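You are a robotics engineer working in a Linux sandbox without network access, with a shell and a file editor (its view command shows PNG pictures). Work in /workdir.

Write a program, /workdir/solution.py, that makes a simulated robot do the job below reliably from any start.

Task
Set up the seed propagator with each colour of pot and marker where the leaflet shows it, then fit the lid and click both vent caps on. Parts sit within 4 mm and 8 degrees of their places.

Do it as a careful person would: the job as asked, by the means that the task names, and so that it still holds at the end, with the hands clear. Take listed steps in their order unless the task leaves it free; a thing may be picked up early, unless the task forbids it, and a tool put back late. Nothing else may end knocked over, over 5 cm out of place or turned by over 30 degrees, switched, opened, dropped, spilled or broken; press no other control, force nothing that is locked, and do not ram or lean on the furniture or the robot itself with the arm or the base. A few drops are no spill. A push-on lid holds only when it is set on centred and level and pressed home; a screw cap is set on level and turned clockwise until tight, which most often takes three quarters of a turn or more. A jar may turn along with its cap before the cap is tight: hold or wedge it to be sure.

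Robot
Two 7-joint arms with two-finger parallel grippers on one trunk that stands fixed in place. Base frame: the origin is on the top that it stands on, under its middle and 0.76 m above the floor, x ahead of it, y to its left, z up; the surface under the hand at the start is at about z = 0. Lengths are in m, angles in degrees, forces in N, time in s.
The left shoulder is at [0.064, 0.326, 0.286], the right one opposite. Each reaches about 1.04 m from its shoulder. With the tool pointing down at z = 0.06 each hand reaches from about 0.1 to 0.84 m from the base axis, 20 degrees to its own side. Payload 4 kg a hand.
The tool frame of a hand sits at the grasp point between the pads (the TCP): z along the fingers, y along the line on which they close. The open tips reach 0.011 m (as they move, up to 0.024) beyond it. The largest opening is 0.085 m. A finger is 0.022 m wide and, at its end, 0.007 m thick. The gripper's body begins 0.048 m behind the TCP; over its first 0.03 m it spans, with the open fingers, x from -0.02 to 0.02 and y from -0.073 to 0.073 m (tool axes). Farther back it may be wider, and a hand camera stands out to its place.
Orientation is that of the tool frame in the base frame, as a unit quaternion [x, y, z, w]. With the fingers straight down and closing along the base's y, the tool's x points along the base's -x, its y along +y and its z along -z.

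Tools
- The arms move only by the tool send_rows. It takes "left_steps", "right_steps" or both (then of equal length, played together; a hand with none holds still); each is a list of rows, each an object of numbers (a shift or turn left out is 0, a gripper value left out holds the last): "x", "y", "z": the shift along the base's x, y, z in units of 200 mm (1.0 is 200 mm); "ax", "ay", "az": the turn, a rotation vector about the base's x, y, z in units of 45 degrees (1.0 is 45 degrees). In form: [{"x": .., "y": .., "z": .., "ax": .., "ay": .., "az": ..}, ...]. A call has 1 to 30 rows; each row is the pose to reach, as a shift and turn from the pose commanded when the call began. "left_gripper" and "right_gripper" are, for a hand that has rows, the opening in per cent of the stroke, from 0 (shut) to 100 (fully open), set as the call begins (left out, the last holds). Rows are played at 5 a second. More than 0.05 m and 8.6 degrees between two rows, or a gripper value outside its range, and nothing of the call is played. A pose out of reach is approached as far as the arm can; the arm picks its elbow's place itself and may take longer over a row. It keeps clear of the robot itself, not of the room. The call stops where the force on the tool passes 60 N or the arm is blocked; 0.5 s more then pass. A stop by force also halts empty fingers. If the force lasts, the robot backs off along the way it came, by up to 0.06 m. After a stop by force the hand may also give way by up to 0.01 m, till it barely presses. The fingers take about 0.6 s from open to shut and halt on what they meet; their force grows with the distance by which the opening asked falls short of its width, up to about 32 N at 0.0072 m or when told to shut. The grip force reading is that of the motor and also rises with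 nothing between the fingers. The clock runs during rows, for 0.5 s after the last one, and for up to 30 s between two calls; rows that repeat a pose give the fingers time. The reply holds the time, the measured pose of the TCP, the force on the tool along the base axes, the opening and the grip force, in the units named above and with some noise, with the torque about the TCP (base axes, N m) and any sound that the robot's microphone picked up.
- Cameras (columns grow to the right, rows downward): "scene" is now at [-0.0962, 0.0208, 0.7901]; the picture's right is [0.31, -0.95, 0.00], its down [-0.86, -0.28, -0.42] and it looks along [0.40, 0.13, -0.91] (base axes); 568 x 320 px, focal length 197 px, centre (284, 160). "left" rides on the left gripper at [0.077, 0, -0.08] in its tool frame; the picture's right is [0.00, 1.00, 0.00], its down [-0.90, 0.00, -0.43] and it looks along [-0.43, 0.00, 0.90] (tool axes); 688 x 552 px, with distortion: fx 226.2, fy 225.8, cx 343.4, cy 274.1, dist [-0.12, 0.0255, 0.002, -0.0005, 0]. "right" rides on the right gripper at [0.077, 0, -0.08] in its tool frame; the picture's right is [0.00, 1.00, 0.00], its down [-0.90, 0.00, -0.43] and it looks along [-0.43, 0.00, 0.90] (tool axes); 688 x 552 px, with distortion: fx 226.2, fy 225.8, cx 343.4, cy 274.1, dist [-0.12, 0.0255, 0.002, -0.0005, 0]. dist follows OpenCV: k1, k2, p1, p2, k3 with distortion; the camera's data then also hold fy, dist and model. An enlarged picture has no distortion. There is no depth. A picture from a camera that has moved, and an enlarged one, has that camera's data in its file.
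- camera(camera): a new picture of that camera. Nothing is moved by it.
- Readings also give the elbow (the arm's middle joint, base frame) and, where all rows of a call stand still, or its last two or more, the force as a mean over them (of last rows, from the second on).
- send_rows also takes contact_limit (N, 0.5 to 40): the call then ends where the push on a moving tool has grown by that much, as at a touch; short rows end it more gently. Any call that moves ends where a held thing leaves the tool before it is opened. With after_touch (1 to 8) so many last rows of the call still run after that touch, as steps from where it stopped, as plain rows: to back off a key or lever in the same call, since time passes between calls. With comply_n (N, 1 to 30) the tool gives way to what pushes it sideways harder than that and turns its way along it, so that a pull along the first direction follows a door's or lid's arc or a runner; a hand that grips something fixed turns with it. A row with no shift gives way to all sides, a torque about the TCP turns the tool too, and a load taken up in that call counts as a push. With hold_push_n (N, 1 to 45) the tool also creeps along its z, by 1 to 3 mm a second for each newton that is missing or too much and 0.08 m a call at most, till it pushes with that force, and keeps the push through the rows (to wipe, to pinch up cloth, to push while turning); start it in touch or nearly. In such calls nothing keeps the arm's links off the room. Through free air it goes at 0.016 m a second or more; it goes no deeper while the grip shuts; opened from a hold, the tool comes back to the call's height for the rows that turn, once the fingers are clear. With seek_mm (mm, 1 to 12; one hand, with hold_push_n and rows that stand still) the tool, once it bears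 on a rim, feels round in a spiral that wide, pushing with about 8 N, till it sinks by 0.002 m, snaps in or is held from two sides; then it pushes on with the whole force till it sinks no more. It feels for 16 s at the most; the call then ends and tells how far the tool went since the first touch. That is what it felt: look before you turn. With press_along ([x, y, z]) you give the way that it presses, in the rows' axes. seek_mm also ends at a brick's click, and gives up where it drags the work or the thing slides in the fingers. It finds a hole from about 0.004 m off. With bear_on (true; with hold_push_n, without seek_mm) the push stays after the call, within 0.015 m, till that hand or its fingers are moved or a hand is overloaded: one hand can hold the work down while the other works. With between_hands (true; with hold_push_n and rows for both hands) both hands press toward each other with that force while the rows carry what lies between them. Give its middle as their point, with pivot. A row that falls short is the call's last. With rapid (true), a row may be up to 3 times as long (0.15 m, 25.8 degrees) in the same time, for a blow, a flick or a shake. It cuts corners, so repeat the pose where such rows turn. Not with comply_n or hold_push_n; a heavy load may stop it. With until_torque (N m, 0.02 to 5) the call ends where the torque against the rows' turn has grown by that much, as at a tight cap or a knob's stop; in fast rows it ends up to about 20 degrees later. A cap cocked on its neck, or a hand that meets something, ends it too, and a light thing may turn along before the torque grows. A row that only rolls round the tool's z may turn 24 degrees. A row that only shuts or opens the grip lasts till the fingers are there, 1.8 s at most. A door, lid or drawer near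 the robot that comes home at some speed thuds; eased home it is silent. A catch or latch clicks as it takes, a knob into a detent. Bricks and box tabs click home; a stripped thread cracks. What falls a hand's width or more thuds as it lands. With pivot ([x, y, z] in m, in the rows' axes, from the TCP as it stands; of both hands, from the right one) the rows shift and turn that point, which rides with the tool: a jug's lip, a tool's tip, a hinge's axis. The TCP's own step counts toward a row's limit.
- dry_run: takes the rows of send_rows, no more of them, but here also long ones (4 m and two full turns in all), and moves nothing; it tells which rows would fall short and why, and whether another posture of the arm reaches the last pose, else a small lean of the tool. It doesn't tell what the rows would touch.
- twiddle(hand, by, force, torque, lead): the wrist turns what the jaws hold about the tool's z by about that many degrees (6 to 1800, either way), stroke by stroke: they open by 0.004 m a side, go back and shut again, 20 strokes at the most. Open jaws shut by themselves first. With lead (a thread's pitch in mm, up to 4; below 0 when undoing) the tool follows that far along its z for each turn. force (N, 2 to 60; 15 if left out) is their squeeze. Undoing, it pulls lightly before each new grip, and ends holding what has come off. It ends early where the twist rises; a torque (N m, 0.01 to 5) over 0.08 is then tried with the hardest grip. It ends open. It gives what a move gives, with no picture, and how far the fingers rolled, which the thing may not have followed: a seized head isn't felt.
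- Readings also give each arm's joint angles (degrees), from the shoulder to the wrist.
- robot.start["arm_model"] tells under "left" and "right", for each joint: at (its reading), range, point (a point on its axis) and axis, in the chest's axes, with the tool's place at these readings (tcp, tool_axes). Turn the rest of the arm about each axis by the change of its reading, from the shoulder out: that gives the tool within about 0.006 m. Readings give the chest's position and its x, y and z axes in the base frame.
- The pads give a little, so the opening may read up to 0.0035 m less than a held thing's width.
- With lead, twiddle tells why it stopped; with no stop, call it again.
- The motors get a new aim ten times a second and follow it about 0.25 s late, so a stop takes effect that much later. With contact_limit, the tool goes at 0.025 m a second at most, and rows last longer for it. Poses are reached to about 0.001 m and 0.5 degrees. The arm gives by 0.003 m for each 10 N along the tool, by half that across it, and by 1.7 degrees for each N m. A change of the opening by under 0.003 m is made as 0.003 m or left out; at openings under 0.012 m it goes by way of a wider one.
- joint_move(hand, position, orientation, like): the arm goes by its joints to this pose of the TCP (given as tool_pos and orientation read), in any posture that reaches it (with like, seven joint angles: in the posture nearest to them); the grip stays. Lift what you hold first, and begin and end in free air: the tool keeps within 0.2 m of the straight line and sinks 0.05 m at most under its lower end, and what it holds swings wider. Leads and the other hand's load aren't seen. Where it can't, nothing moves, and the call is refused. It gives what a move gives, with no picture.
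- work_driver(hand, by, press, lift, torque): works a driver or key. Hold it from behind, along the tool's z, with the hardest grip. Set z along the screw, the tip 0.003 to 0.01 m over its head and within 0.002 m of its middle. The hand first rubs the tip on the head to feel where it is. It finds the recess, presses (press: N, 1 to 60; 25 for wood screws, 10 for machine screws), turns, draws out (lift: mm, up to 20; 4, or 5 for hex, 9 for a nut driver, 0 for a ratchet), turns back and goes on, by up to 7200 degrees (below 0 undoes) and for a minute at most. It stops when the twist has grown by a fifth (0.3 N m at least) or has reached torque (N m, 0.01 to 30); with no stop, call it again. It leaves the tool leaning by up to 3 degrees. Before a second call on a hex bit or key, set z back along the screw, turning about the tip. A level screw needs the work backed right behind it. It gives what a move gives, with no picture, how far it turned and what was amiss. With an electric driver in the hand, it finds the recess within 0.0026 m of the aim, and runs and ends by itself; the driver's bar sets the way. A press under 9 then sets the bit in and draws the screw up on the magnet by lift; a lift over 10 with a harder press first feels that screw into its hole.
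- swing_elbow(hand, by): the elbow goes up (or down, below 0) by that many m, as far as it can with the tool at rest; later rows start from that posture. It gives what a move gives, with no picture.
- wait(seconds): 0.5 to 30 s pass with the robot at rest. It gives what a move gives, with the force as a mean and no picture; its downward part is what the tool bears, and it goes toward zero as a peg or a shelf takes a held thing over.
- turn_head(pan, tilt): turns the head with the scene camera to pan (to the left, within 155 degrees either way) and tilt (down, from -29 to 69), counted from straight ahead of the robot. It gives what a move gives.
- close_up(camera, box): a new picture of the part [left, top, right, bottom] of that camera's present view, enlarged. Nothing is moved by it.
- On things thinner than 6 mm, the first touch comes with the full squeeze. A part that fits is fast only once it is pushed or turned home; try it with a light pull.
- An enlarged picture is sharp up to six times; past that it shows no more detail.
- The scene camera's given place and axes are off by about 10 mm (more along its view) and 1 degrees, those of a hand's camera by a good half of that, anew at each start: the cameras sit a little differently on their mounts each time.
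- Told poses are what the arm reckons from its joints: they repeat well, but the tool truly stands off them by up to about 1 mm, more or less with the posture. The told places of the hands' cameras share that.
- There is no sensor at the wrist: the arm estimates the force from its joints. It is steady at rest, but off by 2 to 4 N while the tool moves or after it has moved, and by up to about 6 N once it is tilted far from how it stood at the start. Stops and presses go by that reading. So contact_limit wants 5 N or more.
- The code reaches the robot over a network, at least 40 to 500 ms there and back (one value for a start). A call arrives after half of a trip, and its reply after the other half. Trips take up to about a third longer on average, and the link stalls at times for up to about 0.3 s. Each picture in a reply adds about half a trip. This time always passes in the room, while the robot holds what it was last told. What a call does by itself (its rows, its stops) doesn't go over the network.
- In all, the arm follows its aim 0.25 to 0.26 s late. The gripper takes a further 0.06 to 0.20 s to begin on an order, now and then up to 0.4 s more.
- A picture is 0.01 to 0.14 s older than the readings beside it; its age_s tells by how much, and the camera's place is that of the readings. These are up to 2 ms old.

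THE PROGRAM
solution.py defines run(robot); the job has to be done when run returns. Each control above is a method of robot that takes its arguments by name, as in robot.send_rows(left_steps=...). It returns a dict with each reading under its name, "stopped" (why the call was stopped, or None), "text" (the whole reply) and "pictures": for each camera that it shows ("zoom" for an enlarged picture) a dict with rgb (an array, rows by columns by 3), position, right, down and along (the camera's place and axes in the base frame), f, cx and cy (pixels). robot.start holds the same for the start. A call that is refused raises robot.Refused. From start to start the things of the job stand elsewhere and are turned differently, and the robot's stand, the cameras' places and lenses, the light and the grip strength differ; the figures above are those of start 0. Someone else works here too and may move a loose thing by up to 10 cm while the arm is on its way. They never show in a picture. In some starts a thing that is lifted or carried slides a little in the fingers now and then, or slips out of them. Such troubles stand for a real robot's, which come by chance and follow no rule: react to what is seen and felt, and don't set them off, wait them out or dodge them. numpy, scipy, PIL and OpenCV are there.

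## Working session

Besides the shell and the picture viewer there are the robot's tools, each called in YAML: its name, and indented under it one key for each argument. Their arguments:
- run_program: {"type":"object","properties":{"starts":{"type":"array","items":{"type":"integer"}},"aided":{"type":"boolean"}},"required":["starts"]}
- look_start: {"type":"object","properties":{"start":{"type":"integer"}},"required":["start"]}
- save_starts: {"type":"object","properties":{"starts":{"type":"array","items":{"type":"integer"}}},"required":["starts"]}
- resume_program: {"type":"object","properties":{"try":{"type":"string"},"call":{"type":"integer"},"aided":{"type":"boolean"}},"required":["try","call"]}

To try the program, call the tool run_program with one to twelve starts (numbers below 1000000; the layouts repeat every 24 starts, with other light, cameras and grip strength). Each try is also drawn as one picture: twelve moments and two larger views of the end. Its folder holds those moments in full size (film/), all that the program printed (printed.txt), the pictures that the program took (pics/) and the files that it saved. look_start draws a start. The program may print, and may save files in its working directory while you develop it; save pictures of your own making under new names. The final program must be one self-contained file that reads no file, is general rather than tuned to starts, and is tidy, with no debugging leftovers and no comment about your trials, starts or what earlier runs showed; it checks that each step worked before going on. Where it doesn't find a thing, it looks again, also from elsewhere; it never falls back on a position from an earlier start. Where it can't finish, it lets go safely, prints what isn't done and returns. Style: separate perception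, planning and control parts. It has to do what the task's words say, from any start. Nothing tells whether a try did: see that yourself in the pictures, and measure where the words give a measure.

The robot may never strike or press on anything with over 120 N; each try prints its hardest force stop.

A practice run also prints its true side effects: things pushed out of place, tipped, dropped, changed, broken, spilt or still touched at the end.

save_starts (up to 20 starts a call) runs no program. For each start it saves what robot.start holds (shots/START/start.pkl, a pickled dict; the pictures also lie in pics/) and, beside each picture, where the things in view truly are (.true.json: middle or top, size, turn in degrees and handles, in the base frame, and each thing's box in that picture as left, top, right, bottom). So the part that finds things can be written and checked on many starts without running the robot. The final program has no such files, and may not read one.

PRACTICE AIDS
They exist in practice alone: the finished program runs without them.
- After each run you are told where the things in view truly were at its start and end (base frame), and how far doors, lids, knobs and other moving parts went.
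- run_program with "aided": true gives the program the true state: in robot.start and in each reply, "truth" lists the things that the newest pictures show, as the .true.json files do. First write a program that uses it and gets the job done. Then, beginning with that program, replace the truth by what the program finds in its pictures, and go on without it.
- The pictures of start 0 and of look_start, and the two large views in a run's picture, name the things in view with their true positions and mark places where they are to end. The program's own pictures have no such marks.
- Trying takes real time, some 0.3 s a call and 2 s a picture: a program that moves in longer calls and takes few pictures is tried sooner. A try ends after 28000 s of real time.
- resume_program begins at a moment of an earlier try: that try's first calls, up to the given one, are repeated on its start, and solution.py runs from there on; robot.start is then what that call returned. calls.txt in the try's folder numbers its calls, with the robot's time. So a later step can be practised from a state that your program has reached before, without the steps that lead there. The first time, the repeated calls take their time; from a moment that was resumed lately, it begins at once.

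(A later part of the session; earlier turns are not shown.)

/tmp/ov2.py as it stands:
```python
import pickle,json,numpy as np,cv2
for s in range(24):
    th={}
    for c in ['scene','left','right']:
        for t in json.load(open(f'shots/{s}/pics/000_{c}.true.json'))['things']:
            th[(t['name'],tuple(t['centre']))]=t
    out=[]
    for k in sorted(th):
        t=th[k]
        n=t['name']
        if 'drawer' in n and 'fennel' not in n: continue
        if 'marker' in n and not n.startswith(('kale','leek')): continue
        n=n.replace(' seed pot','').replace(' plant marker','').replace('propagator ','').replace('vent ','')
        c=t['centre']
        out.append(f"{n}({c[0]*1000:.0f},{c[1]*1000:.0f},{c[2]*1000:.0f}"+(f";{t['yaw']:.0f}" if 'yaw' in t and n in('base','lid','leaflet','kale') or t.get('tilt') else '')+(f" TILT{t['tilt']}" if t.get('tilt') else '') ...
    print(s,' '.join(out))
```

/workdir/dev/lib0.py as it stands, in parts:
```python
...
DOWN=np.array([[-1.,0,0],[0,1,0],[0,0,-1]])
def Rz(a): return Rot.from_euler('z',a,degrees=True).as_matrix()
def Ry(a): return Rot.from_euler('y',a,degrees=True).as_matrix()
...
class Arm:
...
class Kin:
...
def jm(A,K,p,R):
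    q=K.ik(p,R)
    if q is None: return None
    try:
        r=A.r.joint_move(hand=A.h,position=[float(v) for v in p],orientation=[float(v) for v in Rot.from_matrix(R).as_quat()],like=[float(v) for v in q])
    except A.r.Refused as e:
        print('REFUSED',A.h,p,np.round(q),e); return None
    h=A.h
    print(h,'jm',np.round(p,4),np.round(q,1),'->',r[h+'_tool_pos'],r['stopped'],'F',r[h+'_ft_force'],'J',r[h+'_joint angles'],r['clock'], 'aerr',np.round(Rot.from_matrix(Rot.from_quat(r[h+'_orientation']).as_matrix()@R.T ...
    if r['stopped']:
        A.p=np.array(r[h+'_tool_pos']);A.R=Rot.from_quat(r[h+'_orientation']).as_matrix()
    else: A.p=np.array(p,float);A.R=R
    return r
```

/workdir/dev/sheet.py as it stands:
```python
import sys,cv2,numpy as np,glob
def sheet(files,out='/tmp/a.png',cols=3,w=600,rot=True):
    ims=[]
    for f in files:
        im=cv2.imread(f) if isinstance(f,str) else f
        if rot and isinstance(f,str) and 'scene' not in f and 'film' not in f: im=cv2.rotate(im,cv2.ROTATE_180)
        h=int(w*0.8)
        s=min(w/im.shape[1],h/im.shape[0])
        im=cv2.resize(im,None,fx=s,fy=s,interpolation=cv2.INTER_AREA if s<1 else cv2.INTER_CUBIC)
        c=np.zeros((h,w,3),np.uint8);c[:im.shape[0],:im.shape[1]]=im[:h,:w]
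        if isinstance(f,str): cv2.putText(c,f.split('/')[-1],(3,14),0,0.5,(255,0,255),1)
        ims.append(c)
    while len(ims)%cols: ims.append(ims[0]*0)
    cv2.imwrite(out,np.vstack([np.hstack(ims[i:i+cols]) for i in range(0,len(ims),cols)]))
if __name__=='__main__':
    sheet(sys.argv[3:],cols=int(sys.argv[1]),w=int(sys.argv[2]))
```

run_program:
  starts: [0,1,2,24]
  aided: true

```text
start 0: the program ran to its end; ended at 32 s after 9 calls; force stops 0; side effects: none; picture: runs/006_start0/film.png
truly, at the start (base frame, m): propagator base middle [0.284, 0.05, 0.017], turned -93.0 degrees; yellow seed pot middle [0.326, 0.499, 0.027], turned 79.0 degrees; lettuce plant marker middle [0.4, 0.284, 0.05], turned -90.0 degrees; blue seed pot middle [0.492, 0.32, 0.027], turned -71.0 degrees; kale plant marker middle [0.4, 0.408, 0.05], turned -90.0 degrees; white seed pot middle [0.167, 0.412, 0.037], turned -88.0 degrees; leek plant marker middle [0.4, 0.222, 0.05], turned -90.0 degrees; red seed pot middle [0.34, 0.297, 0.037], turned 35.0 degrees; pea plant marker middle [0.4, 0.346, 0.05], turned -90.0 degrees; propagator lid middle [0.276, -0.226, 0.074], turned -88.0 degrees; vent cap middle [0.147, 0.233, 0.018], turned -15.0 degrees; vent cap middle [0.269, 0.199, 0.018], turned 114.0 degrees; marigold drawer middle [0.603, 0.291, 0.376], slid to 0.0 (shut 0.0, open 0.1); sorrel drawer middle [0.603, 0.005, 0.376], slid to 0.0 (shut 0.0, open 0.1); cosmos drawer middle [0.603, 0.434, 0.376], slid to 0.0 (shut 0.0, open 0.1); fennel drawer middle [0.603, 0.148, 0.376], slid to 0.0 (shut 0.0, open 0.1)
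truly, at the end (base frame, m): propagator base middle [0.284, 0.05, 0.017], turned -93.0 degrees; yellow seed pot middle [0.326, 0.499, 0.027], turned 79.0 degrees; lettuce plant marker middle [0.4, 0.284, 0.05], turned -90.0 degrees; blue seed pot middle [0.492, 0.32, 0.027], turned -71.0 degrees; kale plant marker middle [0.4, 0.408, 0.05], turned -90.0 degrees; white seed pot middle [0.167, 0.412, 0.037], turned -88.0 degrees; leek plant marker middle [0.4, 0.222, 0.05], turned -90.0 degrees; red seed pot middle [0.34, 0.297, 0.037], turned 35.0 degrees; pea plant marker middle [0.4, 0.346, 0.05], turned -90.0 degrees; propagator lid middle [0.276, -0.226, 0.074], turned -88.0 degrees; vent cap middle [0.147, 0.233, 0.018], turned -15.0 degrees; vent cap middle [0.269, 0.199, 0.018], turned 114.0 degrees; leaflet middle [0.555, 0.025, 0.133], turned -88.0 degrees; sorrel drawer middle [0.603, 0.005, 0.376], slid to 0.0 (shut 0.0, open 0.1); fennel drawer middle [0.603, 0.148, 0.376], slid to 0.0 (shut 0.0, open 0.1); lid board middle [0.276, -0.226, 0.005], turned -88.0 degrees
truly, parts that move: marigold drawer slides from 0 (shut) to 100 (open) mm: 0 at the start, 0 to 0 on the way, 0 at the end; sorrel drawer slides from 0 (shut) to 100 (open) mm: 0 at the start, 0 to 0 on the way, 0 at the end; cosmos drawer slides from 0 (shut) to 100 (open) mm: 0 at the start, 0 to 0 on the way, 0 at the end; fennel drawer slides from 0 (shut) to 100 (open) mm: 0 at the start, 0 to 0 on the way, 0 at the end
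<class 'list'>

start 1: the program ran to its end; ended at 36 s after 9 calls; force stops 0; side effects: none; picture: runs/006_start1/film.png
truly, at the start (base frame, m): propagator base middle [0.238, -0.109, 0.017], turned 85.0 degrees; yellow seed pot middle [0.344, 0.277, 0.037], turned -172.0 degrees; lettuce plant marker middle [0.391, 0.141, 0.05], turned -90.0 degrees; blue seed pot middle [0.186, 0.332, 0.027], turned -156.0 degrees; kale plant marker middle [0.39, 0.265, 0.05], turned -90.0 degrees; white seed pot middle [0.142, 0.141, 0.037], turned 34.0 degrees; leek plant marker middle [0.392, 0.079, 0.05], turned -90.0 degrees; red seed pot middle [0.319, 0.172, 0.037], turned -123.0 degrees; pea plant marker middle [0.391, 0.203, 0.05], turned -90.0 degrees; propagator lid middle [0.26, -0.351, 0.074], turned 88.0 degrees; vent cap middle [0.342, 0.051, 0.018], turned 174.0 degrees; vent cap middle [0.121, 0.058, 0.016], turned 117.0 degrees; sorrel drawer middle [0.603, -0.145, 0.376], slid to 0.0 (shut 0.0, open 0.1); fennel drawer middle [0.603, -0.002, 0.376], slid to 0.0 (shut 0.0, open 0.1); cosmos drawer middle [0.603, 0.284, 0.376], slid to 0.0 (shut 0.0, open 0.1); leaflet middle [0.558, -0.15, 0.133], turned -89.0 degrees
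truly, at the end (base frame, m): propagator base middle [0.238, -0.109, 0.017], turned 85.0 degrees; yellow seed pot middle [0.344, 0.277, 0.037], turned -172.0 degrees; lettuce plant marker middle [0.391, 0.141, 0.05], turned -90.0 degrees; blue seed pot middle [0.186, 0.332, 0.027], turned -156.0 degrees; kale plant marker middle [0.39, 0.265, 0.05], turned -90.0 degrees; white seed pot middle [0.142, 0.141, 0.037], turned 34.0 degrees; leek plant marker middle [0.392, 0.079, 0.05], turned -90.0 degrees; red seed pot middle [0.319, 0.172, 0.037], turned -123.0 degrees; pea plant marker middle [0.391, 0.203, 0.05], turned -90.0 degrees; propagator lid middle [0.26, -0.351, 0.074], turned 88.0 degrees; vent cap middle [0.342, 0.051, 0.018], turned 174.0 degrees; vent cap middle [0.121, 0.058, 0.016], turned 117.0 degrees; leaflet middle [0.558, -0.15, 0.133], turned -89.0 degrees; sorrel drawer middle [0.603, -0.145, 0.376], slid to 0.0 (shut 0.0, open 0.1); fennel drawer middle [0.603, -0.002, 0.376], slid to 0.0 (shut 0.0, open 0.1); lid board middle [0.284, -0.382, 0.005], turned -90.0 degrees
truly, parts that move: sorrel drawer slides from 0 (shut) to 100 (open) mm: 0 at the start, 0 to 0 on the way, 0 at the end; fennel drawer slides from 0 (shut) to 100 (open) mm: 0 at the start, 0 to 0 on the way, 0 at the end; cosmos drawer slides from 0 (shut) to 100 (open) mm: 0 at the start, 0 to 0 on the way, 0 at the end; marigold drawer slides from 0 (shut) to 100 (open) mm: 0 at the start, 0 to 0 on the way, 0 at the end
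<class 'list'>

start 2: the program ran to its end; ended at 24 s after 9 calls; force stops 0; side effects: none; picture: runs/006_start2/film.png
truly, at the start (base frame, m): propagator base middle [0.302, 0.081, 0.017], turned -85.0 degrees; yellow seed pot middle [0.329, 0.488, 0.037], turned -1.0 degrees; lettuce plant marker middle [0.396, 0.36, 0.05], turned -89.0 degrees; blue seed pot middle [0.207, 0.391, 0.037], turned 12.0 degrees; kale plant marker middle [0.394, 0.484, 0.05], turned -89.0 degrees; white seed pot middle [0.173, 0.502, 0.037], turned 90.0 degrees; leek plant marker middle [0.397, 0.298, 0.05], turned -89.0 degrees; red seed pot middle [0.292, 0.404, 0.037], turned 155.0 degrees; pea plant marker middle [0.395, 0.422, 0.05], turned -89.0 degrees; propagator lid middle [0.253, -0.208, 0.074], turned 81.0 degrees; vent cap middle [0.13, 0.149, 0.008], turned 7.0 degrees; vent cap middle [0.134, 0.267, 0.015], turned -73.0 degrees; cosmos drawer middle [0.603, 0.484, 0.376], slid to 0.0 (shut 0.0, open 0.1); fennel drawer middle [0.603, 0.198, 0.376], slid to 0.0 (shut 0.0, open 0.1); marigold drawer middle [0.603, 0.341, 0.376], slid to 0.0 (shut 0.0, open 0.1); leaflet middle [0.553, 0.111, 0.133], turned -91.0 degrees
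truly, at the end (base frame, m): propagator base middle [0.302, 0.081, 0.017], turned -85.0 degrees; yellow seed pot middle [0.329, 0.488, 0.037], turned -1.0 degrees; lettuce plant marker middle [0.396, 0.36, 0.05], turned -89.0 degrees; blue seed pot middle [0.207, 0.391, 0.037], turned 12.0 degrees; kale plant marker middle [0.394, 0.484, 0.05], turned -89.0 degrees; leek plant marker middle [0.397, 0.298, 0.05], turned -89.0 degrees; red seed pot middle [0.292, 0.404, 0.037], turned 155.0 degrees; pea plant marker middle [0.395, 0.422, 0.05], turned -89.0 degrees; propagator lid middle [0.253, -0.208, 0.074], turned 81.0 degrees; vent cap middle [0.13, 0.149, 0.008], turned 7.0 degrees; vent cap middle [0.134, 0.267, 0.015], turned -73.0 degrees; leaflet middle [0.553, 0.111, 0.133], turned -91.0 degrees; sorrel drawer middle [0.603, 0.055, 0.376], slid to 0.0 (shut 0.0, open 0.1); fennel drawer middle [0.603, 0.198, 0.376], slid to 0.0 (shut 0.0, open 0.1); lid board middle [0.285, -0.185, 0.005], turned -90.0 degrees; marigold drawer middle [0.603, 0.341, 0.376], slid to 0.0 (shut 0.0, open 0.1)
truly, parts that move: cosmos drawer slides from 0 (shut) to 100 (open) mm: 0 at the start, 0 to 0 on the way, 0 at the end; fennel drawer slides from 0 (shut) to 100 (open) mm: 0 at the start, 0 to 0 on the way, 0 at the end; marigold drawer slides from 0 (shut) to 100 (open) mm: 0 at the start, 0 to 0 on the way, 0 at the end; sorrel drawer slides from 0 (shut) to 100 (open) mm: 0 at the start, 0 to 0 on the way, 0 at the end
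<class 'list'>

start 24: the program ran to its end; ended at 24 s after 9 calls; force stops 0; side effects: none; picture: runs/006_start24/film.png
truly, at the start (base frame, m): propagator base middle [0.284, 0.05, 0.017], turned -93.0 degrees; yellow seed pot middle [0.326, 0.499, 0.027], turned 79.0 degrees; lettuce plant marker middle [0.4, 0.284, 0.05], turned -90.0 degrees; blue seed pot middle [0.492, 0.32, 0.027], turned -71.0 degrees; kale plant marker middle [0.4, 0.408, 0.05], turned -90.0 degrees; white seed pot middle [0.167, 0.412, 0.037], turned -88.0 degrees; leek plant marker middle [0.4, 0.222, 0.05], turned -90.0 degrees; red seed pot middle [0.34, 0.297, 0.037], turned 35.0 degrees; pea plant marker middle [0.4, 0.346, 0.05], turned -90.0 degrees; propagator lid middle [0.276, -0.226, 0.074], turned -88.0 degrees; vent cap middle [0.147, 0.233, 0.018], turned -15.0 degrees; vent cap middle [0.269, 0.199, 0.018], turned 114.0 degrees; cosmos drawer middle [0.603, 0.434, 0.376], slid to 0.0 (shut 0.0, open 0.1); marigold drawer middle [0.603, 0.291, 0.376], slid to 0.0 (shut 0.0, open 0.1); sorrel drawer middle [0.603, 0.005, 0.376], slid to 0.0 (shut 0.0, open 0.1); leaflet middle [0.555, 0.025, 0.133], turned -88.0 degrees
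truly, at the end (base frame, m): propagator base middle [0.284, 0.05, 0.017], turned -93.0 degrees; yellow seed pot middle [0.326, 0.499, 0.027], turned 79.0 degrees; lettuce plant marker middle [0.4, 0.284, 0.05], turned -90.0 degrees; blue seed pot middle [0.492, 0.32, 0.027], turned -71.0 degrees; kale plant marker middle [0.4, 0.408, 0.05], turned -90.0 degrees; white seed pot middle [0.167, 0.412, 0.037], turned -88.0 degrees; leek plant marker middle [0.4, 0.222, 0.05], turned -90.0 degrees; red seed pot middle [0.34, 0.297, 0.037], turned 35.0 degrees; pea plant marker middle [0.4, 0.346, 0.05], turned -90.0 degrees; propagator lid middle [0.276, -0.226, 0.074], turned -88.0 degrees; vent cap middle [0.147, 0.233, 0.018], turned -15.0 degrees; vent cap middle [0.269, 0.199, 0.018], turned 114.0 degrees; leaflet middle [0.555, 0.025, 0.133], turned -88.0 degrees; sorrel drawer middle [0.603, 0.005, 0.376], slid to 0.0 (shut 0.0, open 0.1); fennel drawer middle [0.603, 0.148, 0.376], slid to 0.0 (shut 0.0, open 0.1); lid board middle [0.276, -0.226, 0.005], turned -88.0 degrees
truly, parts that move: cosmos drawer slides from 0 (shut) to 100 (open) mm: 0 at the start, 0 to 0 on the way, 0 at the end; marigold drawer slides from 0 (shut) to 100 (open) mm: 0 at the start, 0 to 0 on the way, 0 at the end; sorrel drawer slides from 0 (shut) to 100 (open) mm: 0 at the start, 0 to 0 on the way, 0 at the end; fennel drawer slides from 0 (shut) to 100 (open) mm: 0 at the start, 0 to 0 on the way, 0 at the end
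<class 'list'>
```

```bash
ls /workdir/runs
```

```text
002_start1
004_start0
005_start0
006_start0
006_start1
006_start2
006_start24
```

```bash
cd /workdir; python3 dev/sheet.py 2 900 runs/006_start{0,1,2,24}/pics/*zoom.png
```

```text
(no output)
```

View /tmp/a.png

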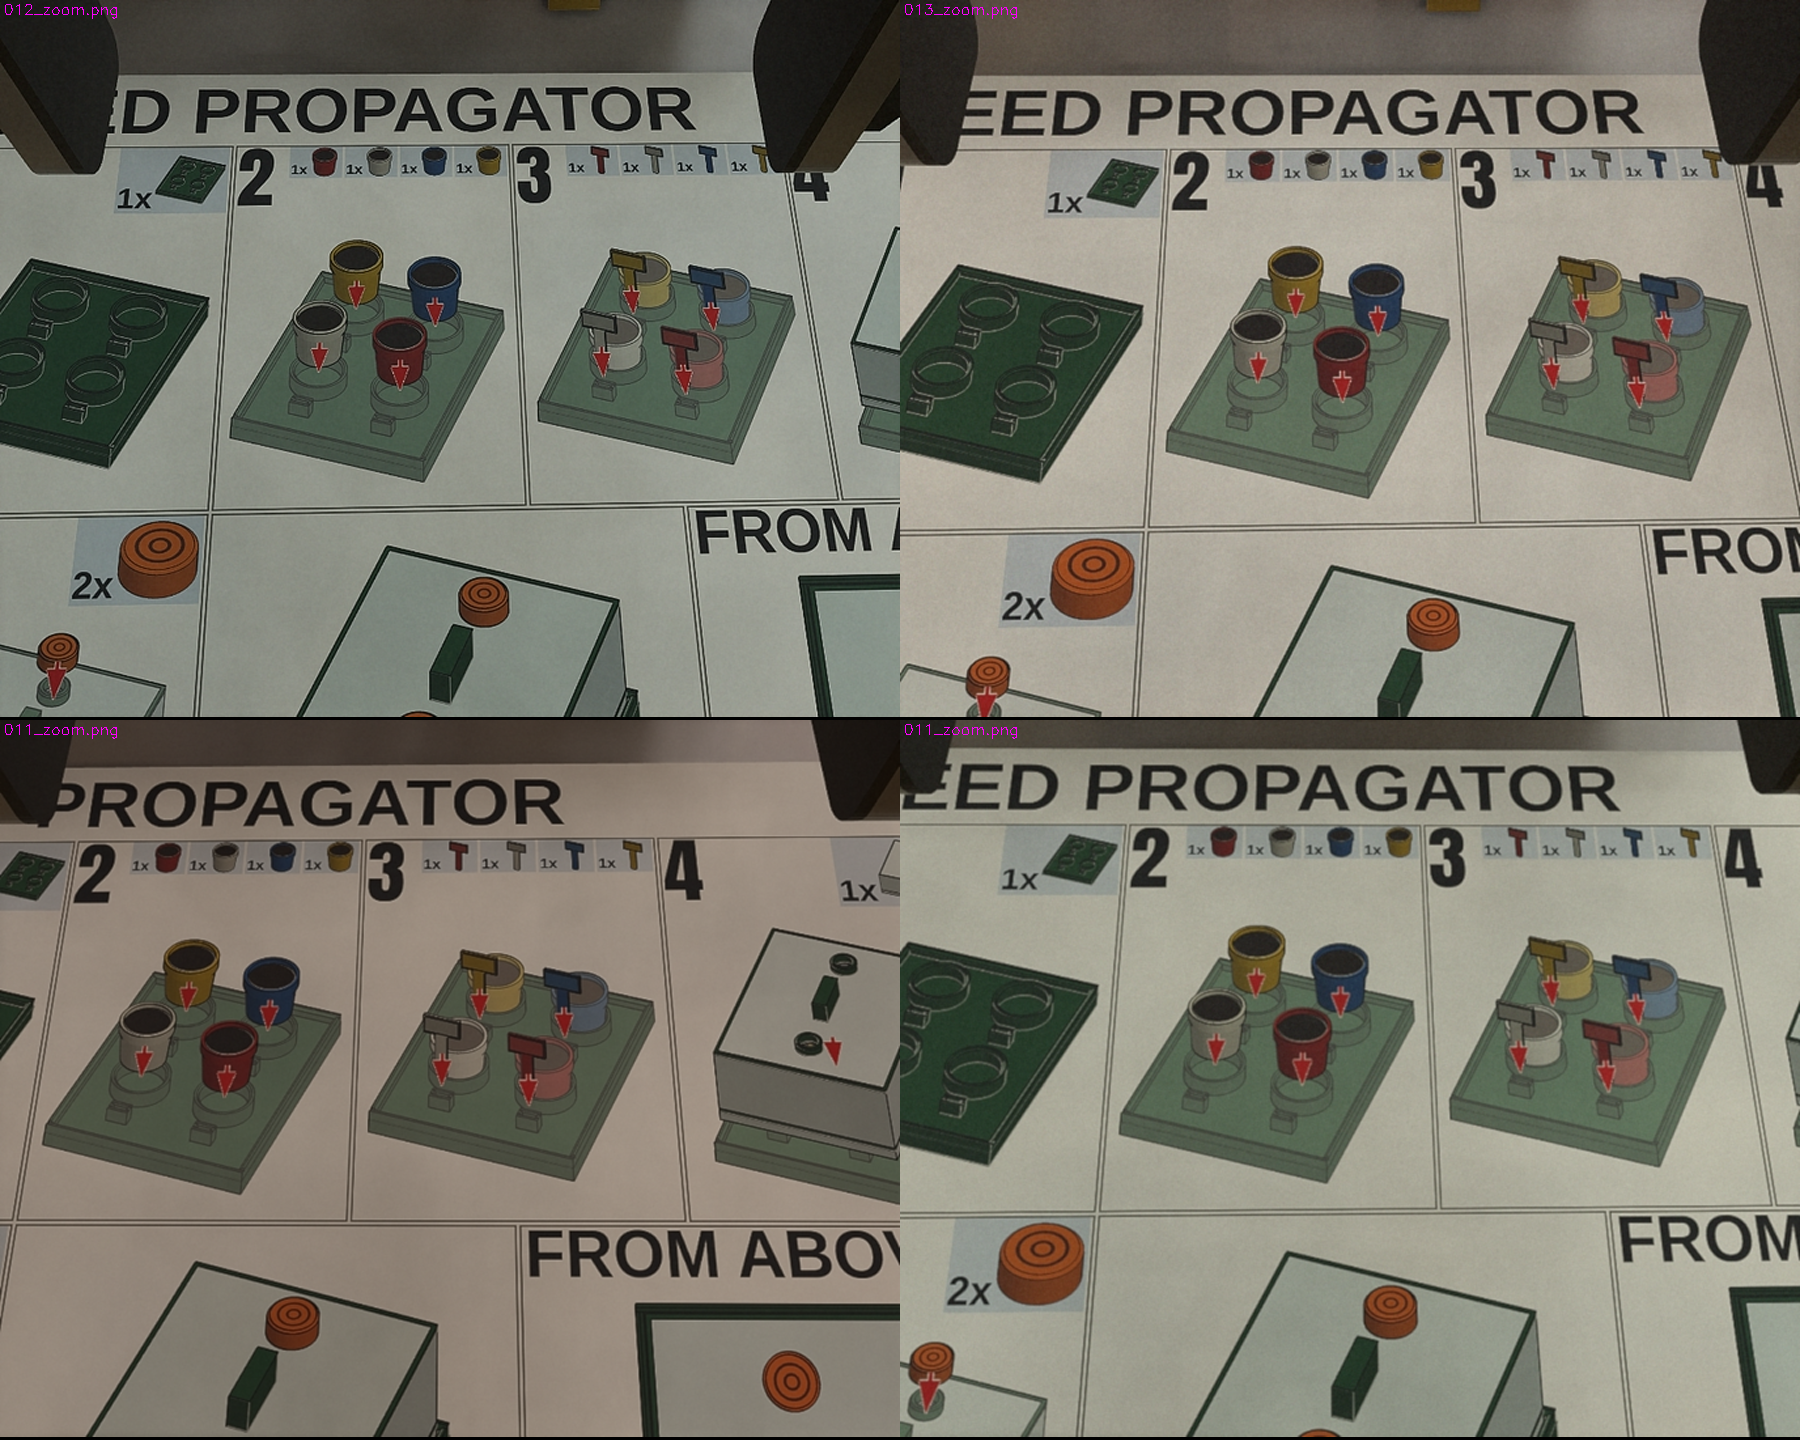

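```bash
cd /workdir; cat >> dev/lib0.py <<'E'
import cv2
def proj(pic,P):
    d=np.array(P)-pic['position'];X=np.stack([d@pic['right'],d@pic['down'],d@pic['along']],-1)
    K=np.array([[pic['f'],0,pic['cx']],[0,pic.get('fy',pic['f']),pic['cy']],[0,0,1]])
    return cv2.projectPoints(X.reshape(-1,3),np.zeros(3),np.zeros(3),K,np.array(pic['dist']))[0][:,0]
CAMP=np.array([0.077,0,-0.08]);CAMR=np.array([[0,1,0],[-0.9034,0,-0.4289],[-0.4289,0,0.9034]]).T
def zoom(robot,A,K,target,yaw,tilt,dist,half,off=20,move=True):
    R=Rz(yaw)@Ry(-tilt)@DOWN
    ray=R@CAMR@np.array([0,-np.sin(np.radians(off)),np.cos(np.radians(off))])
    p=np.array(target)-dist*ray-R@CAMP
    if move and jm(A,K,p,R) is None: return None
    u,v=343.4,274.1-226*np.tan(np.radians(off))*(1-0.12*np.tan(np.radians(off))**2)
    h=half/dist*226
    return robot.close_up(camera=A.h,box=[int(max(0,u-h*1.25)),int(max(0,v-h)),int(min(688,u+h*1.25)),int(v+h)])
E
sed -i "s/^    print(h,'jm'/    if r['stopped']: print(h,'jm'/" dev/lib0.py
cat dev/lib0.py > solution.py; cat >> solution.py <<'E'
def run(robot):
    L=Arm(robot,'left');R=Arm(robot,'right');KL=Kin(robot,'left');KR=Kin(robot,'right')
    out=[]
    def z(tag,A,K,*a,**k):
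        r=zoom(robot,A,K,*a,**k)
        if r is not None:
            out.append((tag,A.h,r['pictures']['zoom'],A.p.copy(),A.R.copy()))
    jm(R,KR,[0.33,-0.33,0.36],Rz(150)@DOWN)
    jm(L,KL,[0.32,0.3,0.36],Rz(-90)@DOWN)
    B=np.array([0.284,0.05,0.03])
    for yaw,tilt,d in [(0,25,0.3),(0,0,0.3),(-90,0,0.3),(90,0,0.3),(90,30,0.3),(180,0,0.3),(180,20,0.3),(-90,30,0.3)]:
        z('base',L,KL,B,yaw,tilt,d,0.135)
    for yaw,tilt,d in [(-90,0,0.2),(-90,30,0.2),(0,20,0.2),(0,45,0.2),(90,0,0.2)]:
        z('slot',L,KL,B+[0.02,0.042,0],yaw,tilt,d,0.03,off=15)
    for yaw,tilt,d in [(0,45,0.22),(90,45,0.25),(90,0,0.22),(0,0,0.22)]:
        z('pot',L,KL,[0.34,0.297,0.04],yaw,tilt,d,0.04,off=10)
    for yaw,tilt,d in [(0,45,0.2),(90,45,0.25),(90,0,0.22),(180,10,0.22)]:
        z('marker',L,KL,[0.4,0.222,0.05],yaw,tilt,d,0.05,off=10)
    for yaw,tilt,d in [(90,45,0.22),(90,0,0.2),(180,0,0.2)]:
        z('cap',L,KL,[0.269,0.199,0.018],yaw,tilt,d,0.03,off=10)
    for yaw,tilt,d in [(-90,45,0.33),(-90,15,0.3),(0,10,0.3),(180,0,0.3),(90,0,0.3)]:
        if yaw==-90 and tilt==45: jm(R,KR,[0.33,-0.5,0.40],Rz(150)@DOWN)
        z('lid',L,KL,[0.276,-0.226,0.09],yaw,tilt,d,0.14,off=15)
        z('lidtop',L,KL,[0.276,-0.226,0.09],yaw,tilt,d,0.075,off=15,move=False)
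    pickle.dump(out,open('out.pkl','wb'))
E
```

```text
(no output)
```

run_program:
  starts: [0]

```text
start 0: the program ran to its end; ended at 180 s after 62 calls; force stops 0; side effects: none; picture: runs/007_start0/film.png
truly, at the start (base frame, m): propagator base middle [0.284, 0.05, 0.017], turned -93.0 degrees; yellow seed pot middle [0.326, 0.499, 0.027], turned 79.0 degrees; lettuce plant marker middle [0.4, 0.284, 0.05], turned -90.0 degrees; blue seed pot middle [0.492, 0.32, 0.027], turned -71.0 degrees; kale plant marker middle [0.4, 0.408, 0.05], turned -90.0 degrees; white seed pot middle [0.167, 0.412, 0.037], turned -88.0 degrees; leek plant marker middle [0.4, 0.222, 0.05], turned -90.0 degrees; red seed pot middle [0.34, 0.297, 0.037], turned 35.0 degrees; pea plant marker middle [0.4, 0.346, 0.05], turned -90.0 degrees; propagator lid middle [0.276, -0.226, 0.074], turned -88.0 degrees; vent cap middle [0.147, 0.233, 0.018], turned -15.0 degrees; vent cap middle [0.269, 0.199, 0.018], turned 114.0 degrees; marigold drawer middle [0.603, 0.291, 0.376], slid to 0.0 (shut 0.0, open 0.1); sorrel drawer middle [0.603, 0.005, 0.376], slid to 0.0 (shut 0.0, open 0.1); cosmos drawer middle [0.603, 0.434, 0.376], slid to 0.0 (shut 0.0, open 0.1); fennel drawer middle [0.603, 0.148, 0.376], slid to 0.0 (shut 0.0, open 0.1)
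truly, at the end (base frame, m): propagator base middle [0.284, 0.05, 0.017], turned -93.0 degrees; yellow seed pot middle [0.326, 0.499, 0.027], turned 79.0 degrees; lettuce plant marker middle [0.4, 0.284, 0.05], turned -90.0 degrees; blue seed pot middle [0.492, 0.32, 0.027], turned -71.0 degrees; kale plant marker middle [0.4, 0.408, 0.05], turned -90.0 degrees; white seed pot middle [0.167, 0.412, 0.037], turned -88.0 degrees; leek plant marker middle [0.4, 0.222, 0.05], turned -90.0 degrees; red seed pot middle [0.34, 0.297, 0.037], turned 35.0 degrees; pea plant marker middle [0.4, 0.346, 0.05], turned -90.0 degrees; propagator lid middle [0.276, -0.226, 0.074], turned -88.0 degrees; vent cap middle [0.147, 0.233, 0.018], turned -15.0 degrees; vent cap middle [0.269, 0.199, 0.018], turned 114.0 degrees; lid board middle [0.276, -0.226, 0.005], turned -88.0 degrees; yellow t-shirt middle [0.312, -0.515, 0.035], its own corners (two of the hem, then the upper outer ends) [[0.296, -0.561, 0.006], [0.3, -0.496, 0.005], [0.297, -0.429, 0.005], [0.351, -0.576, 0.005]], the middle of its top edge [0.314, -0.467, 0.036], 20% lying open; ironing tub middle [0.3, -0.515, 0.035], turned -90.0 degrees; leaflet middle [0.555, 0.025, 0.133], turned -88.0 degrees
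truly, parts that move: marigold drawer slides from 0 (shut) to 100 (open) mm: 0 at the start, 0 to 0 on the way, 0 at the end; sorrel drawer slides from 0 (shut) to 100 (open) mm: 0 at the start, 0 to 0 on the way, 0 at the end; cosmos drawer slides from 0 (shut) to 100 (open) mm: 0 at the start, 0 to 0 on the way, 0 at the end; fennel drawer slides from 0 (shut) to 100 (open) mm: 0 at the start, 0 to 0 on the way, 0 at the end
no ik [0.25972505 0.297      0.14656198] [120.  23.   0. 179.  82.  32. -30.]
no ik [0.33711511 0.222      0.14668168] [ 61.  21.   0. 164. 123.  48.  -6.]
right jm [ 0.33 -0.5   0.4 ] [-32.5   0.6   0.   88.8   0.   90.5   2.5] -> [0.3411, -0.4333, 0.3859] stopped (right hand): the arm was blocked (forearm on something outside); the commanded pose is now the measured one F [0.0, 0.2, 0.9] J [-12.7, -1.6, 7.9, 93.6, -0.2, 88.8, -7.0] 141.8 aerr [0.65 0.66 2.34]
```

```bash
cd /workdir; ls . dev runs; python3 - <<'E'
import pickle,sys,cv2
sys.path.insert(0,'dev')
from sheet import sheet
o=pickle.load(open('runs/007_start0/out.pkl','rb'))
print([(i,t[0]) for i,t in enumerate(o)])
g=lambda i:cv2.rotate(o[i][2]['rgb'][:,:,::-1].copy(),cv2.ROTATE_180)
sheet([g(i) for i in (1,2,4,8,9,11)],'/tmp/a.png',3,660)
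sheet([g(i) for i in (13,14,15,16,17,18,19,20,21)],'/tmp/b.png',3,600)
E
```

```text
.:
dev
pics
runs
shots
solution.py
start0

dev:
lib0.py
sheet.py

runs:
002_start1
004_start0
005_start0
006_start0
006_start1
006_start2
006_start24
007_start0
[(0, 'base'), (1, 'base'), (2, 'base'), (3, 'base'), (4, 'base'), (5, 'base'), (6, 'base'), (7, 'base'), (8, 'slot'), (9, 'slot'), (10, 'slot'), (11, 'slot'), (12, 'slot'), (13, 'pot'), (14, 'pot'), (15, 'pot'), (16, 'marker'), (17, 'marker'), (18, 'marker'), (19, 'cap'), (20, 'cap'), (21, 'cap'), (22, 'lid'), (23, 'lidtop'), (24, 'lid'), (25, 'lidtop'), (26, 'lid'), (27, 'lidtop'), (28, 'lid'), (29, 'lidtop'), (30, 'lid'), (31, 'lidtop')]
```

View /tmp/a.png

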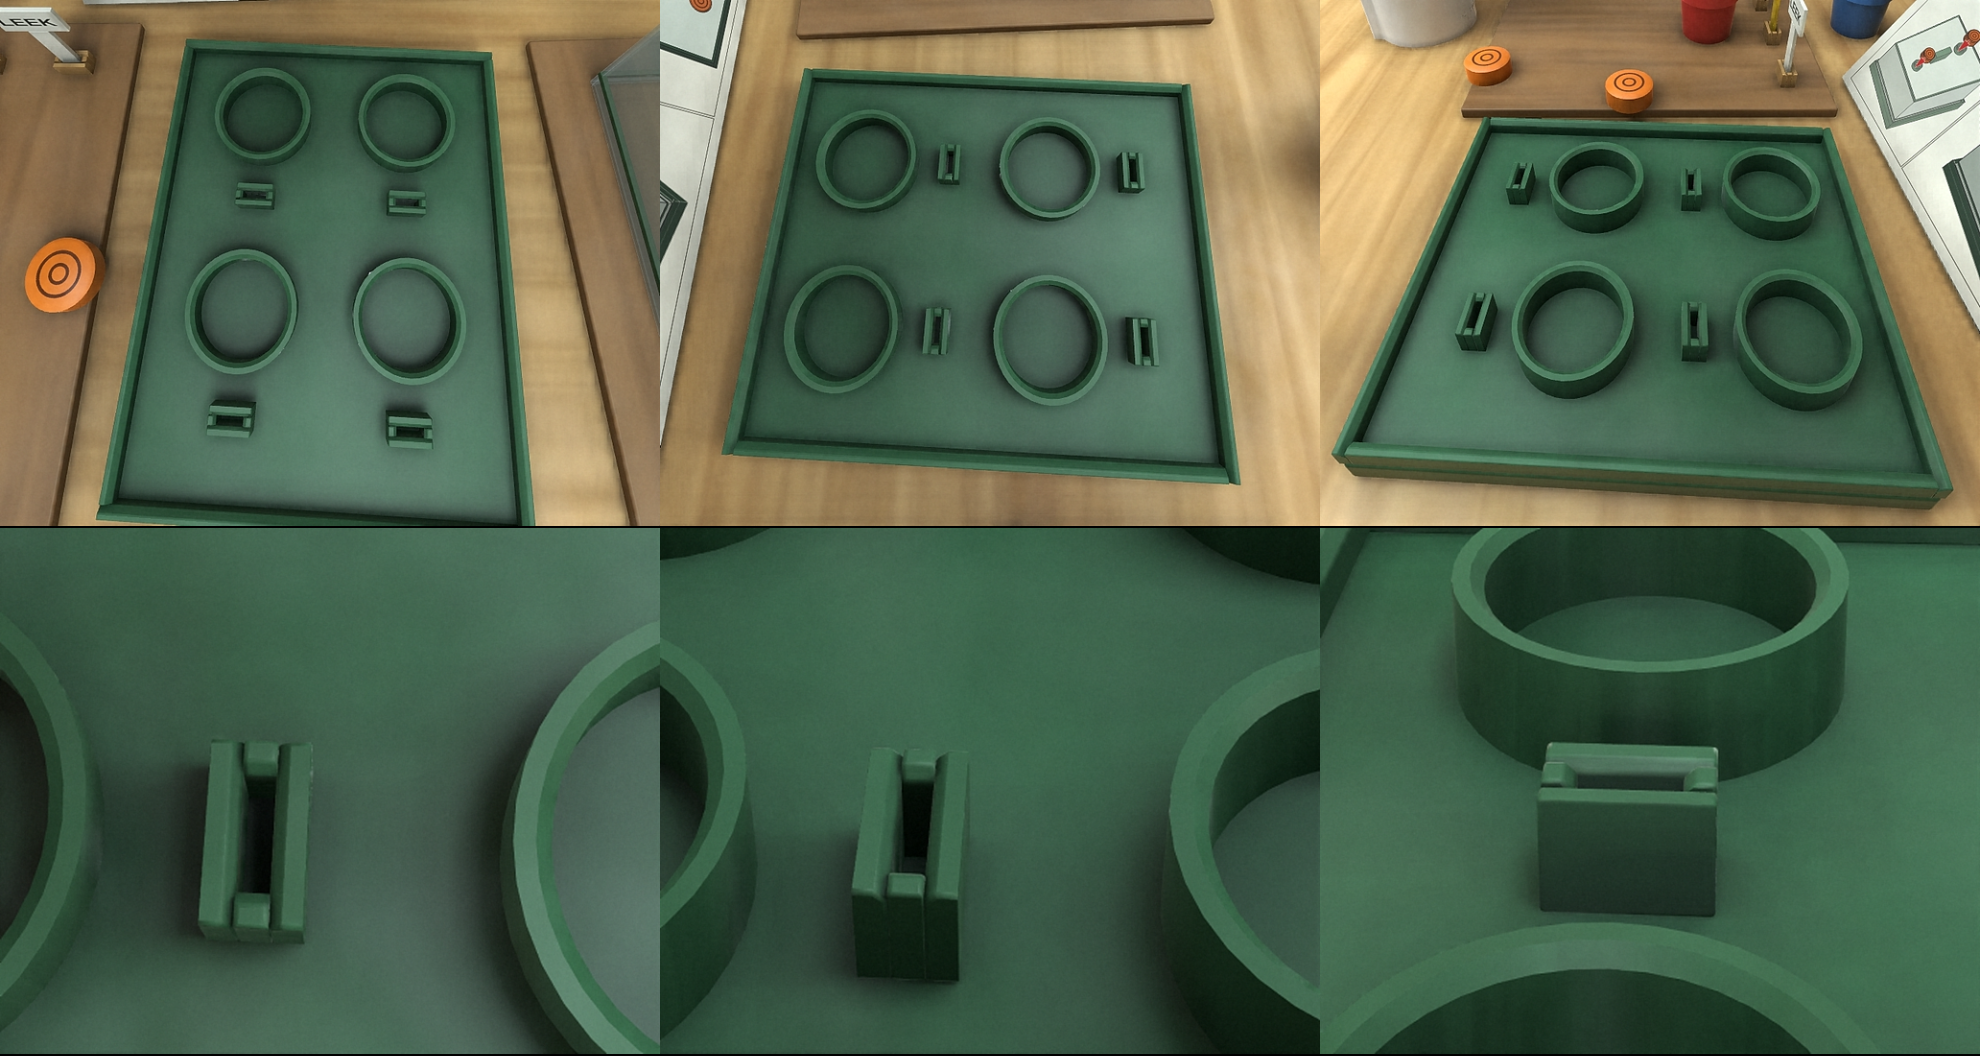

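View /tmp/b.png

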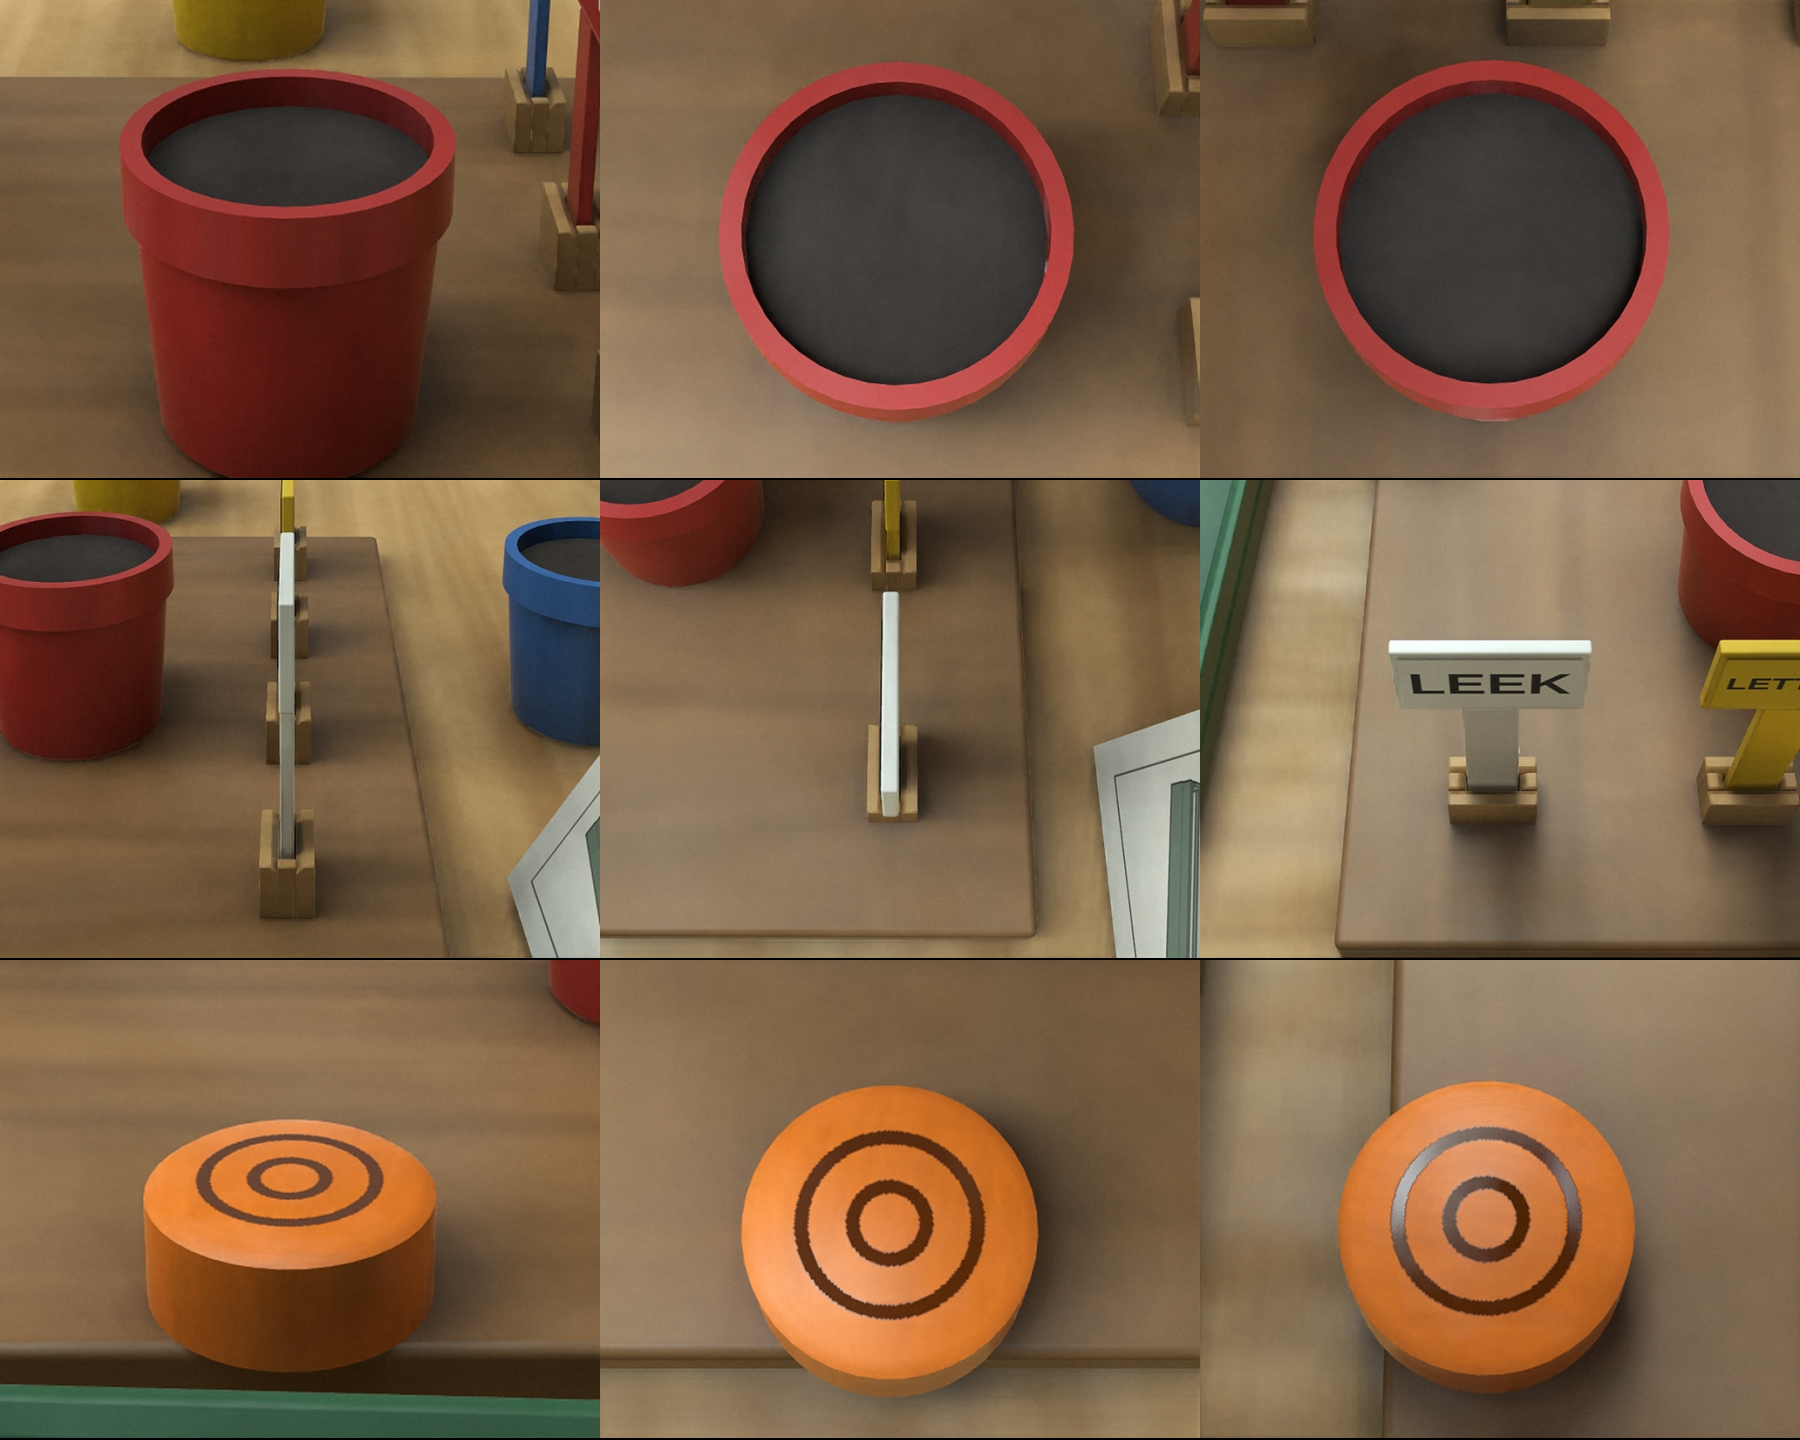

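```bash
cd /workdir
cp /tmp/ov2.py dev/layouts.py 2>/dev/null; python3 - <<'E'
import pickle,sys,cv2
sys.path.insert(0,'dev')
from sheet import sheet
o=pickle.load(open('runs/007_start0/out.pkl','rb'))
g=lambda i:cv2.rotate(o[i][2]['rgb'][:,:,::-1].copy(),cv2.ROTATE_180)
sheet([g(i) for i in (22,23,24,25,28,29)],'/tmp/a.png',3,660)
E
```

```text
(no output)
```

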